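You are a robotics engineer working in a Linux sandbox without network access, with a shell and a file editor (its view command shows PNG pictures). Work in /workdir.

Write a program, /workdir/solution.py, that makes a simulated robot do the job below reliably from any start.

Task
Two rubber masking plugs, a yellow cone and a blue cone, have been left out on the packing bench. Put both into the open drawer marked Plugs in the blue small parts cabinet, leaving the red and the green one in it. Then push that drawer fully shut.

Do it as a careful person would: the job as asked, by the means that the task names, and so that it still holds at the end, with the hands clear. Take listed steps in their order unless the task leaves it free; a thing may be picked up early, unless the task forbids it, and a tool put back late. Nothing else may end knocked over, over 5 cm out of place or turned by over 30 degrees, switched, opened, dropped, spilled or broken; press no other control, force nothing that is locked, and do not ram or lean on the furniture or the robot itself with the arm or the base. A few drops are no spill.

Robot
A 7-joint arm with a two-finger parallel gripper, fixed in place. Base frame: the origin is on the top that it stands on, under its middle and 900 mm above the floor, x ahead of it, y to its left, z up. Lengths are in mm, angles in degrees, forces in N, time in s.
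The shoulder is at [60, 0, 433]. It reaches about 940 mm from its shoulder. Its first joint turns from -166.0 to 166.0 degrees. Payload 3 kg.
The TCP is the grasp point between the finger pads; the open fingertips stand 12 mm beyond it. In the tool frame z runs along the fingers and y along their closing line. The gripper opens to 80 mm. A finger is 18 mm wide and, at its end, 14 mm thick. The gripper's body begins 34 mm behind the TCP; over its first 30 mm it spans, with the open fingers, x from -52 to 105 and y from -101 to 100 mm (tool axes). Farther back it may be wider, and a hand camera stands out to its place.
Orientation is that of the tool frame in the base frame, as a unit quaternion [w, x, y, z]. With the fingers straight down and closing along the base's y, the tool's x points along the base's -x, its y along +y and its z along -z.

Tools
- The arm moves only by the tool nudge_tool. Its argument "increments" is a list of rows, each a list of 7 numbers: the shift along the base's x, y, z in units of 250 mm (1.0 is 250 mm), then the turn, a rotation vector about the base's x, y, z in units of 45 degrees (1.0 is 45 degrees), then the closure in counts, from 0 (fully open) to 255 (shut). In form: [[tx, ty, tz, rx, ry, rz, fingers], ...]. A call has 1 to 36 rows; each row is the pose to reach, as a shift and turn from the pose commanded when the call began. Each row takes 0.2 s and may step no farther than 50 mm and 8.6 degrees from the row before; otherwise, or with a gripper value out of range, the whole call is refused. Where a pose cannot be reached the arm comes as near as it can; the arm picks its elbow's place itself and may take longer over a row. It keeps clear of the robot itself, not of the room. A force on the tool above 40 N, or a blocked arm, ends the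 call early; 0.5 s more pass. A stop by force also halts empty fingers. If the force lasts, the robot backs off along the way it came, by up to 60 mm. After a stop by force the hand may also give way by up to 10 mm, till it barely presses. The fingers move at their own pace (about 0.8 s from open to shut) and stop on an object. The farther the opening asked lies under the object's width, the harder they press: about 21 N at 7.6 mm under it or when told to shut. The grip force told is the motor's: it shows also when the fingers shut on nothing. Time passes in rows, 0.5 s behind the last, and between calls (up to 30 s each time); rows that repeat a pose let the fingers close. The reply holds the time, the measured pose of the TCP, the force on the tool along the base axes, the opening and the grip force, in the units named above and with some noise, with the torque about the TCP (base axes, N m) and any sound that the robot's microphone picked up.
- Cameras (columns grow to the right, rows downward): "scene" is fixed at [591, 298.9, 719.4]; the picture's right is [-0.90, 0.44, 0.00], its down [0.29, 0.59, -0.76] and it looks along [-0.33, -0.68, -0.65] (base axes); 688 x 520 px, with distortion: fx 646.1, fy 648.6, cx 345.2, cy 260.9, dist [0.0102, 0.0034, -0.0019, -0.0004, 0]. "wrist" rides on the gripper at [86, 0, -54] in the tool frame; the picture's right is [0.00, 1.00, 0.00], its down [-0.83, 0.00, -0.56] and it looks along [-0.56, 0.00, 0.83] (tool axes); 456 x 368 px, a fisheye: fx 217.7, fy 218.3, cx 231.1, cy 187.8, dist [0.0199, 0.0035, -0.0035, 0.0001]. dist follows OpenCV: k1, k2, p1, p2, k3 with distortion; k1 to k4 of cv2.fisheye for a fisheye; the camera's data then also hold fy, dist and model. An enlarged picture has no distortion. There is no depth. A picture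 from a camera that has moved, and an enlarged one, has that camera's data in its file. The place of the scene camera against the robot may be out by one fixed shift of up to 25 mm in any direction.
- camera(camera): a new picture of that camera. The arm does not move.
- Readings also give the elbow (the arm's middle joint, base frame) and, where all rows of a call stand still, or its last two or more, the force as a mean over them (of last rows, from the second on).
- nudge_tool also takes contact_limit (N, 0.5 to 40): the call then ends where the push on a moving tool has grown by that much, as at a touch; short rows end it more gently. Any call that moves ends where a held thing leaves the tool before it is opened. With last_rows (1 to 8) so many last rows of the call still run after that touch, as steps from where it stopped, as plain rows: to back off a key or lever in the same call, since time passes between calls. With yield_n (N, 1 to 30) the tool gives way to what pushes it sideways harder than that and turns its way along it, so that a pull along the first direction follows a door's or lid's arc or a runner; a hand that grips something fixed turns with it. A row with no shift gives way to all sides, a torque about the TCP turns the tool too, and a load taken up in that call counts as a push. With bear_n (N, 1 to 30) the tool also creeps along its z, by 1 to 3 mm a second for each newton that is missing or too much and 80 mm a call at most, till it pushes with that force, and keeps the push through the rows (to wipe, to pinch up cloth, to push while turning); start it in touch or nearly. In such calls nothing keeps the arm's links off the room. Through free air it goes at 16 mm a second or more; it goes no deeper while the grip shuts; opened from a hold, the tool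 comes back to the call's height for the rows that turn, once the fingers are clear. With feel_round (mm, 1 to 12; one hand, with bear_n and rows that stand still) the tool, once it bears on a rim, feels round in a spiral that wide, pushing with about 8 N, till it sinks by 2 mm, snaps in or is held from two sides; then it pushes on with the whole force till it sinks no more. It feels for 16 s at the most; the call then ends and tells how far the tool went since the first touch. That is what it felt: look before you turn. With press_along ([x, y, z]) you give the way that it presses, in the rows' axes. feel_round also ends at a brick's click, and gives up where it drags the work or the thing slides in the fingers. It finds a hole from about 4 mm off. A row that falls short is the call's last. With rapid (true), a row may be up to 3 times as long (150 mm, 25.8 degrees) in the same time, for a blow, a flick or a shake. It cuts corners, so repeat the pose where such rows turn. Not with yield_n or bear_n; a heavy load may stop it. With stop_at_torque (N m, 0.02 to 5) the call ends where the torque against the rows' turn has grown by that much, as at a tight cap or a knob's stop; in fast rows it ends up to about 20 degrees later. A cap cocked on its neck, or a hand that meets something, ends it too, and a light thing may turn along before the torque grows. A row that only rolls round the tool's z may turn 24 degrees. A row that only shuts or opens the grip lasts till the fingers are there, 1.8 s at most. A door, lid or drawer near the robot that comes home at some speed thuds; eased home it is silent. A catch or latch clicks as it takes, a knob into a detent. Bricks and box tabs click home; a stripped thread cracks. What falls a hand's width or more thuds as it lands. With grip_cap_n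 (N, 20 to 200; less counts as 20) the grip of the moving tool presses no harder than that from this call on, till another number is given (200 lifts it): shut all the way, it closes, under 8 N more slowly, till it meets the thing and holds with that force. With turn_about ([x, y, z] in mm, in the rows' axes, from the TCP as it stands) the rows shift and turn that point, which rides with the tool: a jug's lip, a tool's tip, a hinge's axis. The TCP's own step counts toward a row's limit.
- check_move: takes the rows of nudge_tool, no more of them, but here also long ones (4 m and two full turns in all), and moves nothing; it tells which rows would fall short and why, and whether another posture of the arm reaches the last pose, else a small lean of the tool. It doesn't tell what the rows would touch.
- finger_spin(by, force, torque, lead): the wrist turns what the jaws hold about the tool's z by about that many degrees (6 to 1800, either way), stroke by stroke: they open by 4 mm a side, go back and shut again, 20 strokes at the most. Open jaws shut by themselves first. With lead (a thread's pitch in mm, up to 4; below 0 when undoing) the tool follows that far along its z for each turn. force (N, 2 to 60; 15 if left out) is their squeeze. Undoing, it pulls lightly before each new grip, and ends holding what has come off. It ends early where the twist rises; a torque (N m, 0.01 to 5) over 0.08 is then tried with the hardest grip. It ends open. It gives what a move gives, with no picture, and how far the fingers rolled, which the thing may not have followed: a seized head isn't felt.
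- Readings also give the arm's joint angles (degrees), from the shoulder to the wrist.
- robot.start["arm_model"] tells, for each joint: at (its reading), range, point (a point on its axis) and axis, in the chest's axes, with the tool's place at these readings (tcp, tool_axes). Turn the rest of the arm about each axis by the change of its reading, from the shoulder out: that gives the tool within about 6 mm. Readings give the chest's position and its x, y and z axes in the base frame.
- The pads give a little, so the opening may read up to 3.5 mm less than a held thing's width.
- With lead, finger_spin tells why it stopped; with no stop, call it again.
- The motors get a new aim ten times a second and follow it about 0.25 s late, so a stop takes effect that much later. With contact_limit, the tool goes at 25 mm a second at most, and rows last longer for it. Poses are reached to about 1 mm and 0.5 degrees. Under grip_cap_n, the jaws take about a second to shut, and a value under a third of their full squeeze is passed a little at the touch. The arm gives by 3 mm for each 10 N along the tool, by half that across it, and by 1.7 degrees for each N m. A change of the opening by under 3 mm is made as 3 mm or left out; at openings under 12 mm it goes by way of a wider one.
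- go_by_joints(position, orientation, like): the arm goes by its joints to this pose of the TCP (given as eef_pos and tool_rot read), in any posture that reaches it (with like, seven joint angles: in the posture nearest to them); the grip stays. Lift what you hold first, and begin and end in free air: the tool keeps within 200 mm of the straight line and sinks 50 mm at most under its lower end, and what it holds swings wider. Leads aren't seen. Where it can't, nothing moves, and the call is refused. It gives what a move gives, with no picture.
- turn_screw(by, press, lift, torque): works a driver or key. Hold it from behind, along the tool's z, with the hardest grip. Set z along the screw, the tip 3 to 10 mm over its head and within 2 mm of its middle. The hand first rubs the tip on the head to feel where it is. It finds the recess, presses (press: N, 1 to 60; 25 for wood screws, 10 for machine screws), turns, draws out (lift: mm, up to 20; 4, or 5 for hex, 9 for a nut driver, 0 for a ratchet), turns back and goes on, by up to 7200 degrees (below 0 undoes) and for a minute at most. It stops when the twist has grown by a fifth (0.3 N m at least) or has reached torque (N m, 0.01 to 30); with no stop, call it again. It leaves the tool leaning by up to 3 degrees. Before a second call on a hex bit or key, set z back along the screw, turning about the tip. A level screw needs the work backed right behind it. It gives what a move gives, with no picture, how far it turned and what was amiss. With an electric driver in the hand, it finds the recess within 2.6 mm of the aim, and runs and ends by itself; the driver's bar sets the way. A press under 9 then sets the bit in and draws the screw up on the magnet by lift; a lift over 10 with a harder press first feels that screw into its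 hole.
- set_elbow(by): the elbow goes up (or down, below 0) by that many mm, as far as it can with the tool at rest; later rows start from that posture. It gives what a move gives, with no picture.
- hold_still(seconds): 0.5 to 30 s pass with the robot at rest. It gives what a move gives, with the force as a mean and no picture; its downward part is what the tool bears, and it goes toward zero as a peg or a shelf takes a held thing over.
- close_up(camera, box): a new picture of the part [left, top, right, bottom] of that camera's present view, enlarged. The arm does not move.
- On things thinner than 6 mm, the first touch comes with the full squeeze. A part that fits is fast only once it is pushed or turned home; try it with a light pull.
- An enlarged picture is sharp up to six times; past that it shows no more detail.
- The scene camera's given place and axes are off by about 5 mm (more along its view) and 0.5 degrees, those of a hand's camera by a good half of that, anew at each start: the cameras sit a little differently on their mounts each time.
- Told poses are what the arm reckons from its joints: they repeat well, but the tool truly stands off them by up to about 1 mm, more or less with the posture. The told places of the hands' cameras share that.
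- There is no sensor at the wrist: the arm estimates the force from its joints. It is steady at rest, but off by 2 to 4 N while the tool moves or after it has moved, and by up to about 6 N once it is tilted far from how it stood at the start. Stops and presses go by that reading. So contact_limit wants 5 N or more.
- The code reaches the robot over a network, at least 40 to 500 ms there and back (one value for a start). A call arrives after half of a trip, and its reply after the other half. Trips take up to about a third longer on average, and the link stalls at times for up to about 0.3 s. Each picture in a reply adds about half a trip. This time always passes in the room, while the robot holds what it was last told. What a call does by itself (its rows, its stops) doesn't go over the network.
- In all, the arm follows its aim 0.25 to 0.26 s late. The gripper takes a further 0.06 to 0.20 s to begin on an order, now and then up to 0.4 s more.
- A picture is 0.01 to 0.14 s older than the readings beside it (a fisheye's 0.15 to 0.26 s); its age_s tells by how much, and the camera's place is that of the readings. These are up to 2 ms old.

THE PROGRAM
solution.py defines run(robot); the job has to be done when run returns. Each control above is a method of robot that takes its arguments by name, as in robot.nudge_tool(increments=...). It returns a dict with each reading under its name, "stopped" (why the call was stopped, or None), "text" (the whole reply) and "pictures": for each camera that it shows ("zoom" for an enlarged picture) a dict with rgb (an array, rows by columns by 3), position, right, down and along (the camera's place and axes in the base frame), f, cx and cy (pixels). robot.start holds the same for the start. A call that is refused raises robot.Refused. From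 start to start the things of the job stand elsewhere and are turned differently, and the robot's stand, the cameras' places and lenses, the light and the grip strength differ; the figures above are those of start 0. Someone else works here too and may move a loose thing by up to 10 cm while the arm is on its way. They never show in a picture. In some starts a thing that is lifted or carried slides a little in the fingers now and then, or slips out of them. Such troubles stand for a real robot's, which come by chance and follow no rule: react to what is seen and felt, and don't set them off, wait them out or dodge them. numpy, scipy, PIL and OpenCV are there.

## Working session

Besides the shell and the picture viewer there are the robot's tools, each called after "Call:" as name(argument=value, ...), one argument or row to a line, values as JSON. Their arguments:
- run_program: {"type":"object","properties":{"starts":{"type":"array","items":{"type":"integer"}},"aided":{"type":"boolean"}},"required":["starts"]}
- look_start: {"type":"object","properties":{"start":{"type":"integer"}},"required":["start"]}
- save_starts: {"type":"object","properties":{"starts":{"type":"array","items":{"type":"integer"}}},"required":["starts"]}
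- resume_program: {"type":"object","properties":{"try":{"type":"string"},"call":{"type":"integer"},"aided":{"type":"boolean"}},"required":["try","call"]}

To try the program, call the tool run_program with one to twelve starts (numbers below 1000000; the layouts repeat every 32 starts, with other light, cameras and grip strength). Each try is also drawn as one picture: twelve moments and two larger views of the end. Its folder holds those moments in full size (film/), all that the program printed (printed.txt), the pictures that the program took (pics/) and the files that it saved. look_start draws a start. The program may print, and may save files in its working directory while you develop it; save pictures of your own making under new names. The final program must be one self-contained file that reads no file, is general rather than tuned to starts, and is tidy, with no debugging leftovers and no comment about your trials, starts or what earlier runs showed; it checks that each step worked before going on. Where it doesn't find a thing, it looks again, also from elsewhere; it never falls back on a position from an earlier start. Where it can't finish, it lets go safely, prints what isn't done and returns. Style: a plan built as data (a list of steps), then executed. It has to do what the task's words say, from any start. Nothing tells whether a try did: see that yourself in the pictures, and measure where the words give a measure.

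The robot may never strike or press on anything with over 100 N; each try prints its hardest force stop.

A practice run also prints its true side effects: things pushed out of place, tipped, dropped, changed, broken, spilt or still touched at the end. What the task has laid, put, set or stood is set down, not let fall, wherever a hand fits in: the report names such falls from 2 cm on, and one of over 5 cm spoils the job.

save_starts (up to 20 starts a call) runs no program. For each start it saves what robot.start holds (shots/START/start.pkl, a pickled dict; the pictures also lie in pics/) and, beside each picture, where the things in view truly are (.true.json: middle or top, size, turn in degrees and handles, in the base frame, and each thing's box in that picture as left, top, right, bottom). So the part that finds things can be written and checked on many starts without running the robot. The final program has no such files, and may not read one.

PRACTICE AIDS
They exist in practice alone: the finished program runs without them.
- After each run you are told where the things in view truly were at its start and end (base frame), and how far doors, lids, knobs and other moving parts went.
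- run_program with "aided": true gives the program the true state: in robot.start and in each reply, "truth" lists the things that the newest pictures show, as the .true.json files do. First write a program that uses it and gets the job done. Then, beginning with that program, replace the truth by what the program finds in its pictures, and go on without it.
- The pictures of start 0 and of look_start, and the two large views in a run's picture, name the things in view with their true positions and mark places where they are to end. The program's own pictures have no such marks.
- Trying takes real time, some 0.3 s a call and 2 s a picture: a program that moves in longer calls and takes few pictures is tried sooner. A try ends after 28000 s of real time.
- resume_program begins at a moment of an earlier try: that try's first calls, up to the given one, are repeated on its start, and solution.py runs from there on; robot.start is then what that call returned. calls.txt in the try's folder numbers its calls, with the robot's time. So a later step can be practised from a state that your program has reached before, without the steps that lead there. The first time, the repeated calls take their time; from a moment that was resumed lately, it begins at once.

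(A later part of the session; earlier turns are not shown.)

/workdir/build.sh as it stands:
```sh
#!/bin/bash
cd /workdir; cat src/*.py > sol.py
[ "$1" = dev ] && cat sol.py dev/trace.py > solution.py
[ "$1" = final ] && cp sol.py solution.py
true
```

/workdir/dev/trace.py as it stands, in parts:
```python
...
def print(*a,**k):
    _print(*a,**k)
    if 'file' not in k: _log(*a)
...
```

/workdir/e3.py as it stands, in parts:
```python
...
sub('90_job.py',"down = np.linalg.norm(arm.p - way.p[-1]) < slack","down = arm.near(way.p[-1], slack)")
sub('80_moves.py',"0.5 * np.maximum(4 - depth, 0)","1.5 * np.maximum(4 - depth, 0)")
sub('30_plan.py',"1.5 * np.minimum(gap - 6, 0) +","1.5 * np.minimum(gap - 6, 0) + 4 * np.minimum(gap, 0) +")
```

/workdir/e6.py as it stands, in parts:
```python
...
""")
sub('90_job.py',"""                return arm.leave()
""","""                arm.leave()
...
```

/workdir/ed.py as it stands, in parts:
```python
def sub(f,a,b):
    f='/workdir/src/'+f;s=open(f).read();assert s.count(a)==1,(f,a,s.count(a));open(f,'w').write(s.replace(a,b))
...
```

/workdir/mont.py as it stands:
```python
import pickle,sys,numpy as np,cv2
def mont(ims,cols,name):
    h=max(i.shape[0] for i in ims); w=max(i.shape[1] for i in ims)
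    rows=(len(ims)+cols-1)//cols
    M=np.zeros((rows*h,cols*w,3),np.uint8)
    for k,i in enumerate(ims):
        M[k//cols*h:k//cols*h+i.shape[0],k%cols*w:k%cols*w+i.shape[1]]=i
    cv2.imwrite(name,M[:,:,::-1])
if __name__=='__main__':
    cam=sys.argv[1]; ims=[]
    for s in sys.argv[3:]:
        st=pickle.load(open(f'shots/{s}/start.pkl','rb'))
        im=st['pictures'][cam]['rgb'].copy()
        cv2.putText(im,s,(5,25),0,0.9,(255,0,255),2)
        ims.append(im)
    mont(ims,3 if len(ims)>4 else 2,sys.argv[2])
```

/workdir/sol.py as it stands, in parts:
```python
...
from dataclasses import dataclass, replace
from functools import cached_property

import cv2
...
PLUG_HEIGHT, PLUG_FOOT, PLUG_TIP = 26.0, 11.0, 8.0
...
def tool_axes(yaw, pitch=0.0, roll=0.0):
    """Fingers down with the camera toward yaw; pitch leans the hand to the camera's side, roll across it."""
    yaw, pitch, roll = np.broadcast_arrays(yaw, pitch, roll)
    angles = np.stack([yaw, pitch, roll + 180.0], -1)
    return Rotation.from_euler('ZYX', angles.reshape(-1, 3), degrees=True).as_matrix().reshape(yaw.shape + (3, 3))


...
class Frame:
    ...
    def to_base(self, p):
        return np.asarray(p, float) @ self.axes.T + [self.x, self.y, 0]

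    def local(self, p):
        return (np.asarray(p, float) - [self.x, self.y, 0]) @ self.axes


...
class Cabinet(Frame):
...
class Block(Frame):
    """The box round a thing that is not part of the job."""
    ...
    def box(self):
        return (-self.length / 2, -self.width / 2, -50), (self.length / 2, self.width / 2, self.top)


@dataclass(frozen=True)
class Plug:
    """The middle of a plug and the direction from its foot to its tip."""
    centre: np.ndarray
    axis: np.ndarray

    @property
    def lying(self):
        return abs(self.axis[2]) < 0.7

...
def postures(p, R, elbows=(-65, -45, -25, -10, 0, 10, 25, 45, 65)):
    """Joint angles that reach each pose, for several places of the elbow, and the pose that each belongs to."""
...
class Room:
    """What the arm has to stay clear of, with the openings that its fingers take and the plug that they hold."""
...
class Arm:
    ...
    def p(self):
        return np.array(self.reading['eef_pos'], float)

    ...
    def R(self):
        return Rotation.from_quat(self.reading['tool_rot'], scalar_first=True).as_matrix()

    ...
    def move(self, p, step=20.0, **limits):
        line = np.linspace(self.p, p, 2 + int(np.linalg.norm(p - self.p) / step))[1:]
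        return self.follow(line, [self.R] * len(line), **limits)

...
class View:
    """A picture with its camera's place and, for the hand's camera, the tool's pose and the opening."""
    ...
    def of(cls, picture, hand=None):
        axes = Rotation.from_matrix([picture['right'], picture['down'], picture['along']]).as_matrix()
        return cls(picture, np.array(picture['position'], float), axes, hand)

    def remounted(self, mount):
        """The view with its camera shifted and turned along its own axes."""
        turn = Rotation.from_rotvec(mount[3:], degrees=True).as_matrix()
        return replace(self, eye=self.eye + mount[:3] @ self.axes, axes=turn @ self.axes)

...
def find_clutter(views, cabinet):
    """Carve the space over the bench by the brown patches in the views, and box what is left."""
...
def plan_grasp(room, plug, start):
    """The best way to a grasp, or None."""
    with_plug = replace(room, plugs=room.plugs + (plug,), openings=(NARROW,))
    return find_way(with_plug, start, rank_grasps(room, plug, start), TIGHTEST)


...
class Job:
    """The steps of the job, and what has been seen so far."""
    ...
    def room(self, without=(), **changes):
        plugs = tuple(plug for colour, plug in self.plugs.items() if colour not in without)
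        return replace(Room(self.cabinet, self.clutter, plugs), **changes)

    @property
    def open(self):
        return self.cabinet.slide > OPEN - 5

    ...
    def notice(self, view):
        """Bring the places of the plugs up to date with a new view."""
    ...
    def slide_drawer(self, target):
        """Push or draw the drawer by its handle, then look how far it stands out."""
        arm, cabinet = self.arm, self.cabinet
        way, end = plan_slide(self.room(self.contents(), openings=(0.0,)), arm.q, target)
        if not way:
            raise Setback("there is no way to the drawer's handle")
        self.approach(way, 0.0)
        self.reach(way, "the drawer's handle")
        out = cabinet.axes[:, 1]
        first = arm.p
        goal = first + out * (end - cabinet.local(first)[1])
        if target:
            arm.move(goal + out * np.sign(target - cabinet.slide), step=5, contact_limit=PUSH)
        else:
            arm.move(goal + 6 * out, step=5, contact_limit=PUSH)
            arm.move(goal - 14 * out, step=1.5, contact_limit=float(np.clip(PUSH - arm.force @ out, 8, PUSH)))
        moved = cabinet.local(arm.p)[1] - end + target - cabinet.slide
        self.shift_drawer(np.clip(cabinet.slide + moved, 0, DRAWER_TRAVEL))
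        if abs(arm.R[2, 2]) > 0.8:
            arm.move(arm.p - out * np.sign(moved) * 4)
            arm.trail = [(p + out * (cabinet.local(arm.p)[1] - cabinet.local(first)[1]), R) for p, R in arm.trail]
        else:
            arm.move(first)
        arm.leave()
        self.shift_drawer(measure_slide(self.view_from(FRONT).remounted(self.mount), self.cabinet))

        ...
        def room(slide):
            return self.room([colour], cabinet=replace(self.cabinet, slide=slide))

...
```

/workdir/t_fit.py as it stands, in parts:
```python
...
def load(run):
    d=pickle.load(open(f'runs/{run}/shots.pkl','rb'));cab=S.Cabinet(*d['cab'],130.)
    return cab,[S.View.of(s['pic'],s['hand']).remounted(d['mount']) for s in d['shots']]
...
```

View /workdir/v/a.png

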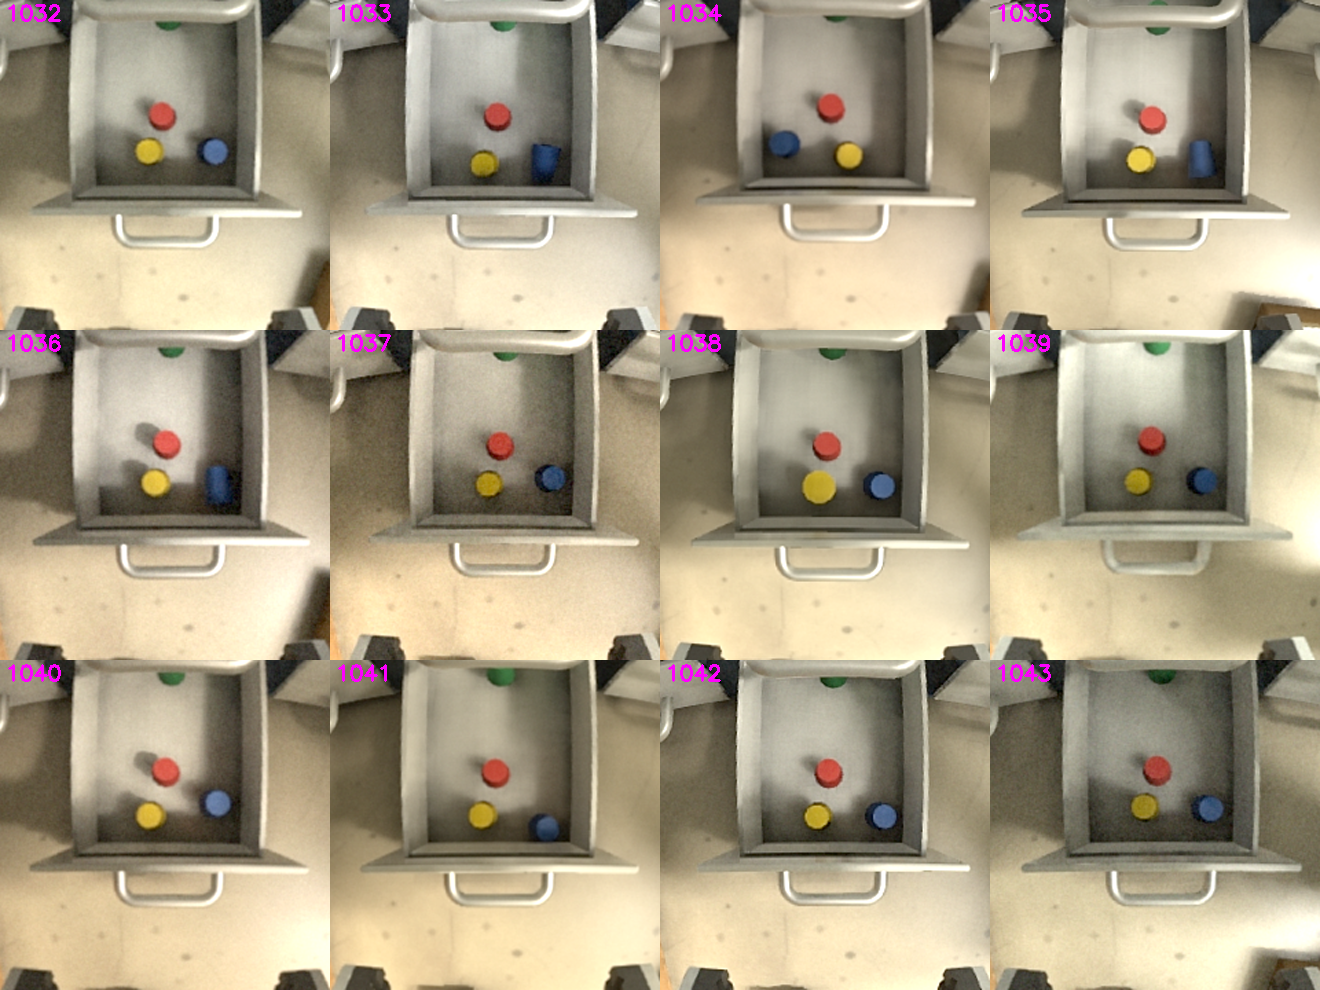

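```bash
cd /workdir; tail -22 runs/034_start1036/calls.txt | cut -c1-200; grep -n "arcsin\|arccos\|np.sqrt\|np.log(" sol.py; cat dev/trace.py; cat lg.sh
```

```text
96 204.4 s nudge_tool
97 205.9 s nudge_tool
98 207.2 s nudge_tool
99 209.6 s nudge_tool
100 211.8 s go_by_joints
101 213.5 s go_by_joints
102 215.3 s go_by_joints
103 217.1 s nudge_tool
104 217.1 s camera
105 218.7 s go_by_joints
106 218.8 s camera
107 221.6 s go_by_joints
108 223.5 s nudge_tool
109 226.4 s nudge_tool
110 232.3 s nudge_tool
111 236.1 s nudge_tool
112 238.1 s nudge_tool
113 239.7 s nudge_tool
114 242.0 s go_by_joints
115 244.1 s go_by_joints
116 246.0 s nudge_tool
117 246.1 s camera
231:    return np.sqrt(np.maximum(x, 0) ** 2 + np.maximum(y, 0) ** 2 + np.maximum(z, 0) ** 2) + inside
695:        return np.log(cv2.GaussianBlur(self.picture['rgb'].astype(np.float32), (0, 0), blur) + 4)
743:    sharp = np.sqrt(np.maximum(np.hypot(xx - yy, 2 * xy) - 0.4 * (xx + yy), 0))
808:             np.sqrt(step(BAR_RADIUS * scale) * step(-BAR_RADIUS * scale)), 0 * middle]
911:                found.append((abs(np.log(size)), Sighting(view, pixels, place, floor, uncut)))
998:        turn = np.degrees(np.arcsin(np.abs(R[..., 1] @ plug.axis)))
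1117:    v = BAR_OUT - way * np.where(chord > 0, way * tips[..., 1] + np.sqrt(np.abs(chord)), 0).max(1)
1393:            if self.put_down(colour, load, np.degrees(np.arcsin(-way.R[-1, 2, 0]))):


import pickle as _pk, time as _time, traceback as _tb
np.set_printoptions(precision=1,suppress=True,linewidth=200)
_LOG=open('log.txt','w');_SHOTS=[];_J=[]
def _log(*a): print(*a,file=_LOG,flush=True)
def _desc(w):
    if not w: return 'NONE'
    cab=w.room.cabinet;e=Rotation.from_matrix(cab.axes.T@w.R[-1]@np.diag([1,-1,-1])).as_euler('ZYX',degrees=True)
    return f'gap {w.gap:.1f} m {w.merit:.0f} {cab.local(w.p[-1])} ypr {e.round()} s {cab.slide:.0f} n {len(w.route)}/{len(w.p)} q {w.route[-1].round()}'
def _wrap(name):
    f=globals()[name]
    def g(*a,**k):
        t=_time.time();r=f(*a,**k);_log(name,_desc(r[0] if isinstance(r,tuple) else r),'%.0fs'%(_time.time()-t));return r
    globals()[name]=g
for _n in ('plan_grasp','plan_stowing','plan_relay','plan_slide','plan_sweep'): _wrap(_n)
def _wrap2(name,fmt):
    f=globals()[name]
    def g(*a,**k):
        r=f(*a,**k);_log(name,fmt(r));return r
    globals()[name]=g
_wrap2('spot_cabinet',lambda r:(np.array([r[0].x,r[0].y,r[0].yaw,r[0].slide]),round(r[1])))
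_wrap2('fit_cabinet',lambda r:(np.array([r[0].x,r[0].y,r[0].yaw,r[0].slide]),r[1],round(r[2],2)))
_wrap2('measure_slide',lambda r:r)
_wrap2('find_clutter',lambda r:[np.array([b.x,b.y,b.yaw,b.length,b.width,b.top]).round().astype(int).tolist() for b in r])
_snap,_notice,_init,_run=Job.snapshot,Job.notice,Job.__init__,run
def _s(self):
    v=_snap(self);_SHOTS.append(dict(pic=v.picture,hand=v.hand,t=self.arm.reading['t']));return v
def _n2(self,view):
    _notice(self,view)
    _log('  see',' '.join(f'{c[0]}{self.cabinet.local(p.centre)}{"" if p.axis[2]>.7 else p.axis}x{len(self.sightings.get(c,[]))}' for c,p in self.plugs.items()))
def _i(self,robot): _init(self,robot);_J.append(self)
Job.snapshot,Job.notice,Job.__init__=_s,_n2,_i
class _Spy:
    def __init__(s,r): s.r=r;s.start=r.start;s.Refused=r.Refused;s.n=0
    def __getattr__(s,n):
        f=getattr(s.r,n)
        def g(**k):
            s.n+=1
            try: r=f(**k)
            except s.r.Refused as e: _log(s.n,n,'REFUSED',e);raise
            if n=='check_move': _log('  check',r['text'][:110])
            elif 'eef_pos' in r:
                j=_J[0];p=np.array(r['eef_pos']);p=j.cabinet.local(p) if j.cabinet else p
                snd=r['text'][r['text'].lower().find('sound'):][:60] if 'sound' in r['text'].lower() else ''
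                if n=='nudge_tool' or r['stopped']: _log(f' {s.n}',n[:5],p,'w',r['grip_width'],'F',r['force'],np.round(r['joint angles']).astype(int),(r['stopped'] or '')[:90],snd,r['text'][r['text'].find('out of reach')-20:][:130] if 'out of reach' in r['text'] else '')
            return r
        return g
_print=print
def print(*a,**k):
    _print(*a,**k)
    if 'file' not in k: _log(*a)
def run(robot):
    t=_time.time()
    try: _run(_Spy(robot))
    finally:
        j=_J[0];_pk.dump(dict(shots=_SHOTS,cab=j.cabinet and (j.cabinet.x,j.cabinet.y,j.cabinet.yaw),mount=j.mount),open('shots.pkl','wb'));_log('real %.0fs'%(_time.time()-t))
#!/bin/bash
# compact log
sed -E 's/ \[[- 0-9]+\] (stopped[^;]{0,45})?.*$/ \1/; s/ q \[.*\] / /; s/ +/ /g; s/\[ /[/g' /workdir/runs/$1/log.txt | sed -n "${2:-1},${3:-400}p" | cut -c1-150
```

View /workdir/runs/034_start1036/film.png

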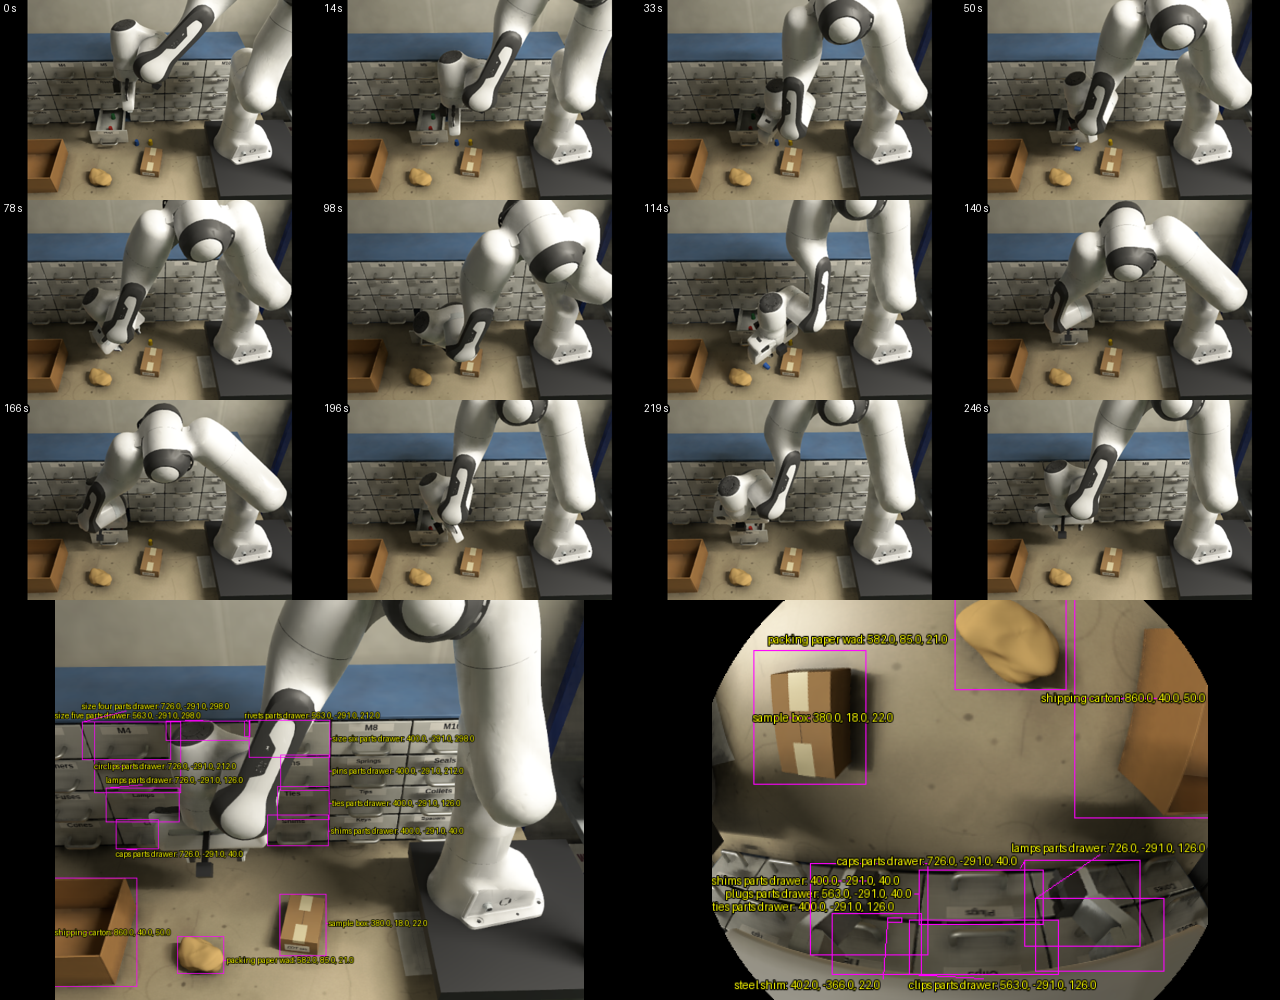

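```bash
cd /workdir; cp solution.py final_keep2.py; cat > solution.py <<'E'
def run(robot):
    s = robot.start
    print(s['stopped'], s['eef_pos'], s['force'])
    print(s['text'][:700])
E
```

```text
(no output)
```

Call:
resume_program(
  try="034_start1036",
  call=111,
)

```text
start 1036: the program ran to its end; ended at 236 s after 0 calls; force stops 1, the hardest at 40 N; side effects: parts plugs is still touched; picture: runs/035_start1036/film.png
truly, at the start (base frame, mm): masking cone middle [385.0, -92.0, 13.0], turned -102.0 degrees; parts plugs top [563.0, -195.0, 21.0], turned 180.0 degrees; masking cone middle [446.0, -92.0, 13.0], turned -28.0 degrees; plugs parts drawer middle [563.0, -161.0, 40.0], slid to 130.0 (shut 0.0, open 152.0); size six parts drawer middle [400.0, -291.0, 298.0], slid to 0.0 (shut 0.0, open 152.0); pins parts drawer middle [400.0, -291.0, 212.0], slid to 0.0 (shut 0.0, open 152.0); size five parts drawer middle [563.0, -291.0, 298.0], slid to 0.0 (shut 0.0, open 152.0); rivets parts drawer middle [563.0, -291.0, 212.0], slid to 0.0 (shut 0.0, open 152.0); sample box middle [380.0, 18.0, 22.0], turned 170.0 degrees; ties parts drawer middle [400.0, -291.0, 126.0], slid to 0.0 (shut 0.0, open 152.0); masking cone middle [566.0, -154.0, 34.0], turned -180.0 degrees; size eight parts drawer middle [237.0, -291.0, 298.0], slid to 0.0 (shut 0.0, open 152.0); clips parts drawer middle [563.0, -291.0, 126.0], slid to 0.0 (shut 0.0, open 152.0); springs parts drawer middle [237.0, -291.0, 212.0], slid to 0.0 (shut 0.0, open 152.0); packing paper wad middle [582.0, 85.0, 21.0]; masking cone middle [562.0, -235.0, 34.0], turned 177.0 degrees
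truly, at the end (base frame, mm): masking cone middle [574.0, -257.0, 34.0], turned 108.0 degrees; plugs parts drawer middle [563.0, -291.0, 40.0], slid to -0.0 (shut 0.0, open 152.0); clips parts drawer middle [563.0, -291.0, 126.0], slid to 0.0 (shut 0.0, open 152.0); rivets parts drawer middle [563.0, -291.0, 212.0], slid to 0.0 (shut 0.0, open 152.0); shims parts drawer middle [400.0, -291.0, 40.0], slid to 0.0 (shut 0.0, open 152.0); caps parts drawer middle [726.0, -291.0, 40.0], slid to -0.0 (shut 0.0, open 152.0); ties parts drawer middle [400.0, -291.0, 126.0], slid to 0.0 (shut 0.0, open 152.0); lamps parts drawer middle [726.0, -291.0, 126.0], slid to 0.0 (shut 0.0, open 152.0); pins parts drawer middle [400.0, -291.0, 212.0], slid to 0.0 (shut 0.0, open 152.0); circlips parts drawer middle [726.0, -291.0, 212.0], slid to 0.0 (shut 0.0, open 152.0); packing paper wad middle [582.0, 85.0, 21.0]; sample box middle [380.0, 18.0, 22.0], turned 170.0 degrees; size five parts drawer middle [563.0, -291.0, 298.0], slid to 0.0 (shut 0.0, open 152.0); size six parts drawer middle [400.0, -291.0, 298.0], slid to 0.0 (shut 0.0, open 152.0); size four parts drawer middle [726.0, -291.0, 298.0], slid to 0.0 (shut 0.0, open 152.0); keys parts drawer middle [237.0, -291.0, 40.0], slid to 0.0 (shut 0.0, open 152.0)
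truly, parts that move: plugs parts drawer slides from 0 (shut) to 152 (open) mm: 130 at the start, -0 to 130 on the way, -0 at the end; size six parts drawer slides from 0 (shut) to 152 (open) mm: 0 at the start, 0 to 0 on the way, 0 at the end; pins parts drawer slides from 0 (shut) to 152 (open) mm: 0 at the start, 0 to 0 on the way, 0 at the end; size five parts drawer slides from 0 (shut) to 152 (open) mm: 0 at the start, 0 to 0 on the way, 0 at the end; rivets parts drawer slides from 0 (shut) to 152 (open) mm: 0 at the start, 0 to 0 on the way, 0 at the end; ties parts drawer slides from 0 (shut) to 152 (open) mm: 0 at the start, 0 to 0 on the way, 0 at the end; size eight parts drawer slides from 0 (shut) to 152 (open) mm: 0 at the start, 0 to 0 on the way, 0 at the end; clips parts drawer slides from 0 (shut) to 152 (open) mm: 0 at the start, 0 to 0 on the way, 0 at the end
stopped in row 15: the force on the tool changed by as much as was asked; the commanded pose now lies on the row's line, as far along as the tool got [562.7, -179.0, 49.8] [1.1, 3.7, 4.8]
t: 236.1
eef_pos: [562.7, -179.0, 49.8]
tool_rot: [0.307, 0.637, -0.635, 0.31]
force: [1.1, 3.7, 4.8]
wrist_torque: [0.06, 0.01, -0.23]
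grip_width: 0.0
grasp_force: 26.0
joint angles: [2.9, 47.9, -11.3, 116.7, -79.0, 44.2, -21.9]
elbow: [349.0, -2.0, 585.0]
joints allow a turn about the tool's z of: [140.0, -180.0]
chest position: [-0.0, 0.1, 433.2]
chest axes: [[1.0, 0.0, 0.0001], [0.0, 1.0, 0.0], [-0.0001, 0.0, 1.0]]
heard: thud
stops so far: 1, the hardest at 40 N
stopped in row 15: the force on the tool changed by as much as was asked; the commanded pose now lies on the row's line, as far along as the tool got
```

```bash
cd /workdir; cp final_keep2.py solution.py; md5sum solution.py
```

```text
7ec60343963211645472a8c4dea3543b  solution.py
```

```bash
cd /workdir; ls runs/033_start1024; ./lg.sh 033_start1024 | grep -nE "find_clutter|plan_grasp|setback|not done" | tail -30; cat shots.py; cat t_drops.py; python - <<'E'
import json,glob
for f in glob.glob('/workdir/shots/0/**/*.true.json',recursive=True)+glob.glob('/workdir/start0/pics/*.true.json'):
    d=json.load(open(f))
    for t in (d if isinstance(d,list) else d.get('things',[])):
        if 'box' in t.get('name','') or 'wad' in t.get('name',''): print(f,t)
E
```

```text
calls.txt
film
film.png
log.txt
pics
printed.txt
shots.pkl
solution.py
199: setback: the hand has no room to take the yellow plug
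202:find_clutter [[218, 22, 76, 115, 97, 47], [538, 34, 45, 56, 88, 36], [799, -31, 89, 166, 234, 95]]
207:plan_grasp NONE 5s
208:plan_grasp NONE 5s
209: setback: the hand has no room to take the yellow plug
212:find_clutter [[217, 22, 75, 113, 99, 47], [537, 33, 45, 54, 86, 36], [804, -34, 89, 179, 243, 98]]
217:plan_grasp NONE 5s
218:plan_grasp NONE 4s
219: setback: the hand has no room to take the yellow plug
222:find_clutter [[219, 21, 76, 111, 94, 46], [539, 33, 45, 56, 88, 36], [798, -33, 89, 172, 234, 95]]
227:plan_grasp NONE 4s
228:plan_grasp NONE 4s
229: setback: the hand has no room to take the yellow plug
232:find_clutter [[217, 22, 76, 114, 101, 47], [538, 32, 45, 54, 86, 36], [801, -32, 88, 173, 240, 97]]
237:plan_grasp NONE 5s
238:plan_grasp NONE 5s
239: setback: the hand has no room to take the yellow plug
242:find_clutter [[219, 22, 78, 114, 96, 47], [538, 32, 45, 54, 86, 36], [799, -35, 90, 179, 234, 95]]
247:plan_grasp NONE 4s
248:plan_grasp NONE 5s
249: setback: the hand has no room to take the yellow plug
252:find_clutter [[220, 22, 78, 114, 95, 47], [538, 33, 45, 54, 84, 35], [803, -31, 0, 240, 177, 97]]
257:plan_grasp NONE 4s
258:plan_grasp NONE 4s
259: setback: the hand has no room to take the yellow plug
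262:find_clutter [[219, 21, 76, 113, 97, 47], [537, 33, 45, 54, 88, 36], [801, -31, 89, 172, 240, 97]]
267:plan_grasp NONE 4s
268:plan_grasp NONE 4s
269: setback: the hand has no room to take the yellow plug
270:not done (the hand has no room to take the yellow plug): put the yellow plug into the drawer; see that the plugs are in the drawer; push the drawer sh
import pickle,sys,numpy as np,cv2
from mont import mont
d=pickle.load(open(f'runs/{sys.argv[1]}/shots.pkl','rb'))
ks=[int(k) for k in sys.argv[2:]] or range(len(d['shots']))
ims=[]
for k in ks:
    im=np.ascontiguousarray((255*(d['shots'][k]['pic']['rgb']/255.)**0.75).astype(np.uint8));cv2.putText(im,f"{k} t{d['shots'][k]['t']:.0f}",(5,20),0,0.6,(255,0,255),2);ims.append(im)
print(len(d['shots']));mont(ims,3,'v/a.png')
import re,glob,numpy as np
for f in sorted(glob.glob('runs/*/log.txt')):
    L=open(f).read().split('\n');prev=None
    for i,l in enumerate(L):
        m=re.match(r' (\d+) (\w+) \[(.*?)\] w (\S+)',l)
        if m and 'held thing' in l:
            # colour = the one missing/being carried
            done=''.join(L[:i]);c='y' if 'done: make room' in done else 'b'
            nxt=[x for x in L[i:] if x.startswith('  see') and re.search(c+r'\[',x)][:4]
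            pos=re.search(c+r'\[(.*?)\]',nxt[-1]).group(1) if nxt else None
            a=np.array(m.group(3).split(),float)
            b=np.array(pos.split(),float) if pos else None
            print(f[5:-8],m.group(2),'from',prev,'stop',a,'->',b,'d %.0f'%np.linalg.norm((a-b)[:2]) if pos else '')
        if m: prev=np.array(m.group(3).split(),float)
```

```bash
cd /workdir; python - <<'E'
import pickle
d=pickle.load(open('runs/033_start1024/shots.pkl','rb'));print(len(d['shots']),d['cab'],d['mount'])
E
n=$(python -c "import pickle;print(len(pickle.load(open('runs/033_start1024/shots.pkl','rb'))['shots']))"); python shots.py 033_start1024 $((n-4)) $((n-3)) $((n-2)) $((n-1)); ./lg.sh 033_start1024 262 267; grep -h -A12 -i "sample box" shots/0/pics/*scene*.true.json start0/pics/*scene*.true.json 2>/dev/null | tr -d ' \n' | cut -c1-600; ls shots | head -40 | tr '\n' ' '
```

```text
90 (np.float64(515.2177862385739), np.float64(-272.79326798548993), np.float64(360.3445589626948)) [ 0.17586387  0.9907758  -2.62237934  0.12431016 -0.14411746  0.31946386]
90
find_clutter [[219, 21, 76, 113, 97, 47], [537, 33, 45, 54, 88, 36], [801, -31, 89, 172, 240, 97]]
 see y[-252.3 277.4 9.5][0.9 0.5 -0.1]x1 r[3.3 52.5 30.5][-1. 0.1 -0.1]x1 g[-1.2 -15.4 34. ]x1
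 see y[-252.3 283.5 13. ]x2 r[3.3 52.5 30.5][-1. 0.1 -0.1]x1 g[-1.2 -15.4 34. ]x1
 see y[-254. 284.5 13. ]x3 r[3.1 69.7 34. ]x1 g[-1.2 -15.4 34. ]x1 b[-35.1 99.8 30.5][0.1 -1. -0.1]x1
 see y[-255.3 284.5 13. ]x4 r[2.9 69.6 34. ]x2 g[-1. -13.3 34. ]x2 b[-35. 97.4 30.5][0.2 -1. -0.1]x2
plan_grasp NONE 4s
0 1 10 11 115 12 13 14 15 16 17 18 19 2 20 21 22 23 24 25 26 27 28 29 3 30 31 32 33 34 35 36 37 38 39 4 40 41 42 43 
```

View /workdir/v/a.png

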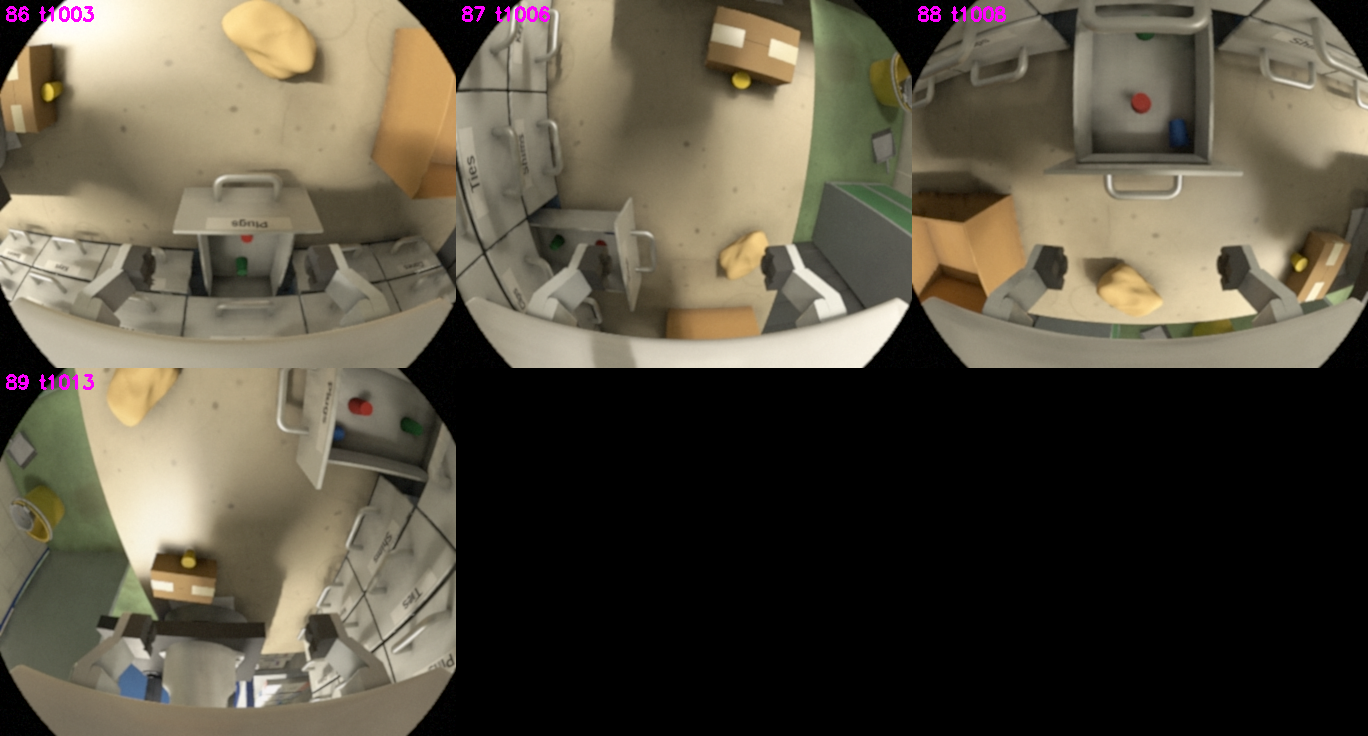

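```bash
cd /workdir; cat t_moved.py; cat t_replay.py; python t_drops.py | cut -c1-150 | tail -45; cat ed.py; nproc
```

```text
from t_all import *
import pickle
mode=sys.argv[1];rng=np.random.default_rng(int(sys.argv[2]));out=[]
for s in map(int,sys.argv[3:]):
    cab,cl,pl=world(s)
    q0=S.postures(cab.to_base([[0,210,230]]),S.tool_axes([cab.yaw+180.]),(0,))[0][0]
    for k in (0,1,0,1,0,1):
        room=S.Room(cab,cl,(pl[0],) if k else ())
        while True:
            if mode=='move':
                c=pl[k].centre+S.heading(rng.uniform(0,360))*rng.uniform(50,70);ax=S.UP
            else:
                a=pl[k].centre+(cab.to_base([0,160,13])-pl[k].centre)*rng.uniform(0,1)
                c=a+S.heading(rng.uniform(0,360))*rng.choice([0,20,28,35,35,72,80,128,166,220]);ax=S.UP
                if rng.random()<.6: c[2]=9.5;ax=S.unit(S.heading(rng.uniform(0,360))-0.115*S.UP)
            plug=S.Plug(c,ax);b=plug.balls();l=cab.local(c)
            if (room.distance(b[:,:3])-b[:,3]).min()>0 and not cab.holds(c) and np.hypot(*c[:2])>118: break
        w=S.plan_grasp(room,plug,q0);g=w.gap if w else -9;g2=None
        if g<5:
            w2=S.plan_grasp(replace(room,cabinet=replace(cab,slide=66)),plug,q0);g2=w2.gap if w2 else -9
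        best=max(g,g2 if g2 is not None else -9)
        out.append((s,k,c,ax,g,g2))
        if best<3: print(s,'yb'[k],'lying' if plug.lying else 'stand',l[:2],c[:2],'g %.1f eased %.1f'%(g,g2),'plate %.0f'%S.box_distance(c*[1,1,0]+85*S.UP,*S.PLATE),'box %.0f'%min(S.box_distance(bl.local(c),*bl.box) for bl in cl),flush=True)
print(len(out),'cases',sum(max(o[4],o[5] or -9)<-8 for o in out),'none',sum(o[5] is not None and o[5]>o[4]+4 for o in out),'eased')
pickle.dump(out,open(f'moved_{mode}_{sys.argv[2]}.pkl','wb'))
import sys,glob,pickle,re,time,numpy as np,sol as N,sol_old as O
from multiprocessing import Pool
np.set_printoptions(precision=1,suppress=True)
def replay(S,run):
    d=pickle.load(open(f'runs/{run}/shots.pkl','rb'));j=S.Job.__new__(S.Job)
    j.cabinet=S.Cabinet(*d['cab'],130.);j.mount=d['mount'];j.plugs={};j.sightings={};out=[]
    m=re.search(r'find_clutter (.*)',open(f'runs/{run}/log.txt').read());j.clutter=tuple(S.Block(*b) for b in eval(m.group(1)))
    keep={c:S.COLOURS[c] for c in ('yellow','blue')};S.COLOURS.clear();S.COLOURS.update(keep)
    for s in d['shots'][:-1][:45]:
        before={c:id(p) for c,p in j.plugs.items()};old=dict(j.plugs)
        j.notice(S.View.of(s['pic'],s['hand']))
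        out.append({c:(j.cabinet.local(p.centre),p.axis@j.cabinet.axes,len(j.sightings[c]),p.centre) for c,p in j.plugs.items() if before.get(c)!=id(p)})
    return out
def go(a): return replay(*((O,N)[a[0]],a[1]))
if __name__=='__main__':
    runs=[f.split('/')[1] for p in ('022','023','024','025','027','031') for f in sorted(glob.glob(f'runs/{p}*/shots.pkl'))]
    k=int(sys.argv[1]);t=time.time()
    with Pool() as P: r=P.map(go,[(k,x) for x in runs],1)
    pickle.dump(dict(zip(runs,r)),open(f'replay{k}.pkl','wb'));print(len(runs),time.time()-t)
013_start1 nudge from [-157.6  108.    21.5] stop [-149.2  131.1  110.9] -> [-149.6  131.3   13. ] d 0
013_start1 nudge from [-149.9  131.    21.1] stop [-142.2  138.9  102.9] -> [-145.7  119.4    9.5] d 20
013_start1 go_by from [-140.7  139.4  105. ] stop [-24.1 187.7 145.8] -> [ 21.1 243.6  13. ] d 72
017_start31 go_by from [-180.9  208.   102.4] stop [-59.2 145.9 139.2] -> [-84.4 153.1  13. ] d 26
017_start6 go_by from [-151.   162.2  109.6] stop [-55.4 197.9 174.8] -> [-181.8  176.2    9.5] d 128
022_start16 go_by from [-185.   126.1  109.1] stop [-75.1 187.7 195.3] -> [-153.2  202.8   13. ] d 80
023_start21 go_by from [-244.4  165.3  106.3] stop [-132.7  183.3  151. ] -> [-125.   349.2    9.5] d 166
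023_start23 go_by from [-168.   160.2  103.4] stop [-24.5 146.6 146.4] -> [-44.6 166.8  13. ] d 28
023_start25 nudge from [-273.7  197.4   21.4] stop [-263.5  197.4  103. ] -> [-275.5  230.1    9.5] d 35
023_start30 go_by from [-42.3 265.5 104.9] stop [-21.2 182.2 188.1] -> [-55.7 185.7   9.5] d 35
023_start30 go_by from [-68.8 197.4 108.1] stop [-99.1 260.2 112.8] -> [118.8 233.6   9.5] d 220
025_start155 go_by from [-167.8  112.8  110.6] stop [-139.6  203.3  104.8] -> [-310.8  348.2    9.5] d 224
027_start1007 go_by from [-52.4 256.8 105.3] stop [ -7.3 170.2 116.5] -> [-152.7  107.1    9.5] d 159
027_start1010 nudge from [-165.8  232.2   21.3] stop [-166.7  231.5   93.1] -> [-162.9  257.1    9.5] d 26
031_start1024 go_by from [-316.5  184.7  105.9] stop [-217.2  183.5  103.7] -> [-223.4  265.3   13. ] d 82
032_start1024 nudge from [-321.5  186.1  106. ] stop [-200.5  209.8   74.9] -> [-201.9  211.6   13. ] d 2
033_start1024 nudge from [-139.4  209.9   20.4] stop [-139.   208.8   75.7] -> [-141.9  210.1   13. ] d 3
033_start1024 nudge from [-141.2  210.2   20.3] stop [-141.4  210.1  104.4] -> [-255.2  284.5   13. ] d 136
def sub(f,a,b):
    f='/workdir/src/'+f;s=open(f).read();assert s.count(a)==1,(f,a,s.count(a));open(f,'w').write(s.replace(a,b))
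def between(f,a,b,new):
    f='/workdir/src/'+f;s=open(f).read();assert s.count(a)==1,(f,a,s.count(a));i=s.index(a);j=s.index(b,i+1) if b else len(s);open(f,'w').write(s[:i]+new+s[j:])
2
```

```bash
cd /workdir; rm -rf src_bak3; cp -r src src_bak3; cp sol.py sol_old.py; python - <<'E'
from ed import *
sub('10_head.py',"from functools import cached_property\n","from functools import cached_property, reduce\n")
sub('10_head.py',"""        return (-self.length / 2, -self.width / 2, -50), (self.length / 2, self.width / 2, self.top)
""","""        return (-self.length / 2, -self.width / 2, -50), (self.length / 2, self.width / 2, self.top)

    def short_of(self, plug):
        \"\"\"The block with its nearest side taken back, if it reaches into the place of the plug.\"\"\"
        at, size = self.local(plug.centre)[:2], np.array([self.length, self.width])
        overlap = size / 2 + PLUG_FOOT - np.abs(at)
        if not 0 < overlap.min() < 25:
            return self
        cut = overlap * (overlap == overlap.min())
        x, y, _ = self.to_base([*(-np.sign(at) * cut / 2), 0])
        return Block(x, y, self.yaw, *(size - cut), self.top)
""")
sub('80_moves.py',"np.arcsin(np.abs(R[..., 1] @ plug.axis))","np.arcsin(np.abs(R[..., 1] @ plug.axis).clip(0, 1))")
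sub('90_job.py',"""        return replace(Room(self.cabinet, self.clutter, plugs), **changes)
""","""        clutter = tuple(reduce(Block.short_of, self.plugs.values(), block) for block in self.clutter)
        return replace(Room(self.cabinet, clutter, plugs), **changes)
""")
sub('90_job.py',"arm.move(goal - 14 * out, step=1.5,","arm.move(goal - 14 * out, step=0.8,")
E
./build.sh; cat > t_box.py <<'E'
import pickle,sys,numpy as np,sol as N,sol_old as O
np.set_printoptions(precision=1,suppress=True)
d=pickle.load(open('runs/033_start1024/shots.pkl','rb'))
for S in (O,N):
  for e in (90,82,74):
    j=S.Job.__new__(S.Job);j.cabinet=S.Cabinet(*d['cab'],130.);j.mount=d['mount'];j.plugs={};j.sightings={}
    vs=[S.View.of(s['pic'],s['hand']) for s in d['shots'][e-4:e]]
    j.clutter=S.find_clutter([v.remounted(j.mount) for v in vs],j.cabinet)
    for v in vs:
        j.notice(v);p=j.plugs['yellow'];print('  ',p.centre,p.axis,j.sightings['yellow'][0].uncut.sum(),j.sightings['yellow'][0].place)
    r=j.room(['yellow']);b=r.clutter[0];print(S.__name__,np.array([b.x,b.y,b.yaw,b.length,b.width,b.top]))
    q0=S.postures(j.cabinet.to_base([[0,210,230]]),S.tool_axes([j.cabinet.yaw+180.]),(0,))[0][0]
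    w=S.plan_grasp(r,p,q0);print(' gap',w and (round(w.gap,1),w.p[-1],S.Rotation.from_matrix(w.R[-1]@np.diag([1,-1,-1])).as_euler('ZYX',degrees=True)))
E
python t_box.py; grep -l "sample box" shots/0/pics/*.true.json shots/32/pics/*.true.json 2>/dev/null; python - <<'E'
import json,glob
for f in glob.glob('/workdir/shots/*/pics/*.true.json'):
    s=int(f.split('/')[3])
    if s%32: continue
    d=json.load(open(f)); d=d if isinstance(d,list) else list(d.values())[0]
    print(f,[t for t in d if 'sample' in str(t)])
E
```

```text
   [261.3   3.    9.5] [ 0.9  0.5 -0.1] 10 [261.3   3.6  13. ]
   [261.3   9.2  13. ] [0. 0. 1.] 9 [265.9   8.6  13. ]
   [259.7  10.3  13. ] [0. 0. 1.] 8 [259.8  10.8  13. ]
   [258.4  10.2  13. ] [0. 0. 1.] 9 [258.    8.1  13. ]
sol_old [218.6  21.4  76.3 113.4  96.7  46.6]
 gap None
   [261.    2.5   9.5] [ 0.9  0.4 -0.1] 10 [261.1   3.4  13. ]
   [261.5   9.5  13. ] [0. 0. 1.] 9 [266.1   9.   13. ]
   [260.4  10.7  13. ] [0. 0. 1.] 8 [260.1  10.5  13. ]
   [258.5  10.   13. ] [0. 0. 1.] 10 [260.4   7.4  13. ]
sol_old [219.2  20.9  76.3 114.1  95.2  46.9]
 gap None
   [262.1   2.2   9.5] [ 0.9  0.4 -0.1] 10 [261.6   3.6  13. ]
   [261.7   8.9  13. ] [0. 0. 1.] 9 [265.6   8.7  13. ]
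   [260.2   9.8  13. ] [0. 0. 1.] 6 [259.6  10.9  13. ]
   [257.7   9.9  13. ] [0. 0. 1.] 10 [260.3   8.1  13. ]
sol_old [218.5  21.   76.3 112.7  95.2  46.3]
 gap None
   [261.3   3.    9.5] [ 0.9  0.5 -0.1] 10 [261.3   3.6  13. ]
   [263.2   8.1  13. ] [0. 0. 1.] 16 [265.9   8.6  13. ]
   [260.7   9.2  13. ] [0. 0. 1.] 14 [259.7  10.9  13. ]
   [259.7   9.   13. ] [0. 0. 1.] 16 [258.    8.1  13. ]
sol [210.6  23.3  76.3 113.4  80.2  46.6]
 gap (np.float64(9.7), array([264.7,   7.8,  20.7]), array([-13.7,   2.9,   0.1]))
   [261.    2.5   9.5] [ 0.9  0.4 -0.1] 10 [261.1   3.4  13. ]
   [263.7   8.4  13. ] [0. 0. 1.] 16 [266.1   9.   13. ]
   [261.3   9.5  13. ] [0. 0. 1.] 14 [260.2  10.5  13. ]
   [260.3   8.9  13. ] [0. 0. 1.] 16 [260.4   7.4  13. ]
sol [211.5  22.8  76.3 114.1  79.4  46.9]
 gap (np.float64(9.6), array([265.3,   7.7,  20.7]), array([166.3,  -3.7,  -0.1]))
   [262.1   2.2   9.5] [ 0.9  0.4 -0.1] 10 [261.6   3.6  13. ]
   [263.    8.3  13. ] [0. 0. 1.] 15 [265.6   8.7  13. ]
   [261.1   9.2  13. ] [0. 0. 1.] 13 [259.6  10.8  13. ]
   [260.    9.1  13. ] [0. 0. 1.] 16 [260.3   8.1  13. ]
sol [211.   22.9  76.3 112.7  79.8  46.3]
 gap (np.float64(9.7), array([265. ,   7.8,  20.7]), array([166.3,  -3.2,  -0. ]))Traceback (most recent call last):
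  File "<stdin>", line 6, in <module>
TypeError: 'float' object is not iterable
```

```bash
cd /workdir; ./build.sh dev; grep -nE "^ [0-9]+ |setback|plan_grasp" runs/033_start1024/log.txt | cut -c1-110 | grep -B6 -m1 "no room"; head -3 runs/033_start1024/calls.txt; wc -l runs/033_start1024/calls.txt; tail -12 runs/033_start1024/calls.txt
```

```text
96: 101 nudge [-140.   210.2  104.3] w 0.0 F [0.1, 1.5, 1.2] [ -29   20   13  156  -24   21 -172]   
97: 102 nudge [-139.9  210.5  104.3] w 0.0 F [0.0, 1.4, 1.2] [ -29   20   13  156  -24   21 -172]   
98:  setback: the yellow plug is not between the fingers
99: 104 nudge [-20.  200.1 189.8] w 79.2 F [0.1, 1.0, -0.4] [ -7  11  -2 148   1  21  79]   
107:plan_grasp NONE 4s
108:plan_grasp NONE 4s
109:  setback: the hand has no room to take the yellow plug
1 1.4 s nudge_tool
2 1.4 s camera
3 7.5 s go_by_joints
378 runs/033_start1024/calls.txt
367 980.6 s go_by_joints
368 980.6 s camera
369 984.8 s go_by_joints
370 984.9 s camera
371 1002.9 s go_by_joints
372 1002.9 s camera
373 1006.0 s go_by_joints
374 1006.1 s camera
375 1008.4 s go_by_joints
376 1008.5 s camera
377 1012.7 s go_by_joints
378 1012.7 s camera
```

```bash
cd /workdir; sed -n '239,247p' runs/033_start1024/calls.txt
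```

```text
239 526.7 s check_move
240 527.5 s nudge_tool
241 528.3 s nudge_tool
242 535.2 s go_by_joints
243 537.0 s nudge_tool
244 537.0 s camera
245 540.1 s go_by_joints
246 540.2 s camera
247 542.5 s go_by_joints
```

Call:
resume_program(
  try="033_start1024",
  call=243,
)

```text
start 1024: the program ran to its end; ended at 692 s after 59 calls; force stops 0; side effects: none; picture: runs/036_start1024/film.png
truly, at the start (base frame, mm): masking cone middle [159.0, -74.0, 13.0], turned -170.0 degrees; parts plugs top [513.0, -245.0, 21.0], turned 180.0 degrees; masking cone middle [365.0, -154.0, 13.0], turned 130.0 degrees; plugs parts drawer middle [513.0, -211.0, 40.0], slid to 130.0 (shut 0.0, open 152.0); packing paper wad middle [532.0, 35.0, 21.0]; sample box middle [221.0, 20.0, 22.0], turned 170.0 degrees; size five parts drawer middle [513.0, -341.0, 298.0], slid to 0.0 (shut 0.0, open 152.0); masking cone middle [516.0, -204.0, 34.0], turned -180.0 degrees; rivets parts drawer middle [513.0, -341.0, 212.0], slid to 0.0 (shut 0.0, open 152.0); size six parts drawer middle [350.0, -341.0, 298.0], slid to 0.0 (shut 0.0, open 152.0)
truly, at the end (base frame, mm): plugs parts drawer middle [513.0, -341.0, 40.0], slid to -0.0 (shut 0.0, open 152.0); packing paper wad middle [532.0, 35.0, 21.0]; rivets parts drawer middle [513.0, -341.0, 212.0], slid to 0.0 (shut 0.0, open 152.0); clips parts drawer middle [513.0, -341.0, 126.0], slid to 0.0 (shut 0.0, open 152.0); size five parts drawer middle [513.0, -341.0, 298.0], slid to 0.0 (shut 0.0, open 152.0); ties parts drawer middle [350.0, -341.0, 126.0], slid to 0.0 (shut 0.0, open 152.0); size six parts drawer middle [350.0, -341.0, 298.0], slid to 0.0 (shut 0.0, open 152.0); circlips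 parts drawer middle [676.0, -341.0, 212.0], slid to 0.0 (shut 0.0, open 152.0); lamps parts drawer middle [676.0, -341.0, 126.0], slid to 0.0 (shut 0.0, open 152.0); sample box middle [220.0, 24.0, 22.0], turned 171.0 degrees; shims parts drawer middle [350.0, -341.0, 40.0], slid to -0.0 (shut 0.0, open 152.0); size four parts drawer middle [676.0, -341.0, 298.0], slid to 0.0 (shut 0.0, open 152.0); small hex bolt middle [515.0, -415.0, 283.0], turned -169.0 degrees; caps parts drawer middle [676.0, -341.0, 40.0], slid to 0.0 (shut 0.0, open 152.0); shipping carton middle [810.0, -10.0, 50.0], turned 180.0 degrees; masking cone middle [512.0, -415.0, 34.0], turned 177.0 degrees
truly, parts that move: plugs parts drawer slides from 0 (shut) to 152 (open) mm: 130 at the start, -0 to 130 on the way, -0 at the end; size five parts drawer slides from 0 (shut) to 152 (open) mm: 0 at the start, 0 to 0 on the way, 0 at the end; rivets parts drawer slides from 0 (shut) to 152 (open) mm: 0 at the start, 0 to 0 on the way, 0 at the end; size six parts drawer slides from 0 (shut) to 152 (open) mm: 0 at the start, 0 to 0 on the way, 0 at the end; clips parts drawer slides from 0 (shut) to 152 (open) mm: 0 at the start, 0 to 0 on the way, 0 at the end; ties parts drawer slides from 0 (shut) to 152 (open) mm: 0 at the start, 0 to 0 on the way, 0 at the end; circlips parts drawer slides from 0 (shut) to 152 (open) mm: 0 at the start, 0 to 0 on the way, 0 at the end; lamps parts drawer slides from 0 (shut) to 152 (open) mm: 0 at the start, 0 to 0 on the way, 0 at the end
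done: find the cabinet and the plugs
done: put the blue plug into the drawer
done: make room beside it
done: put the yellow plug into the drawer
done: see that the plugs are in the drawer
done: push the drawer shut
```

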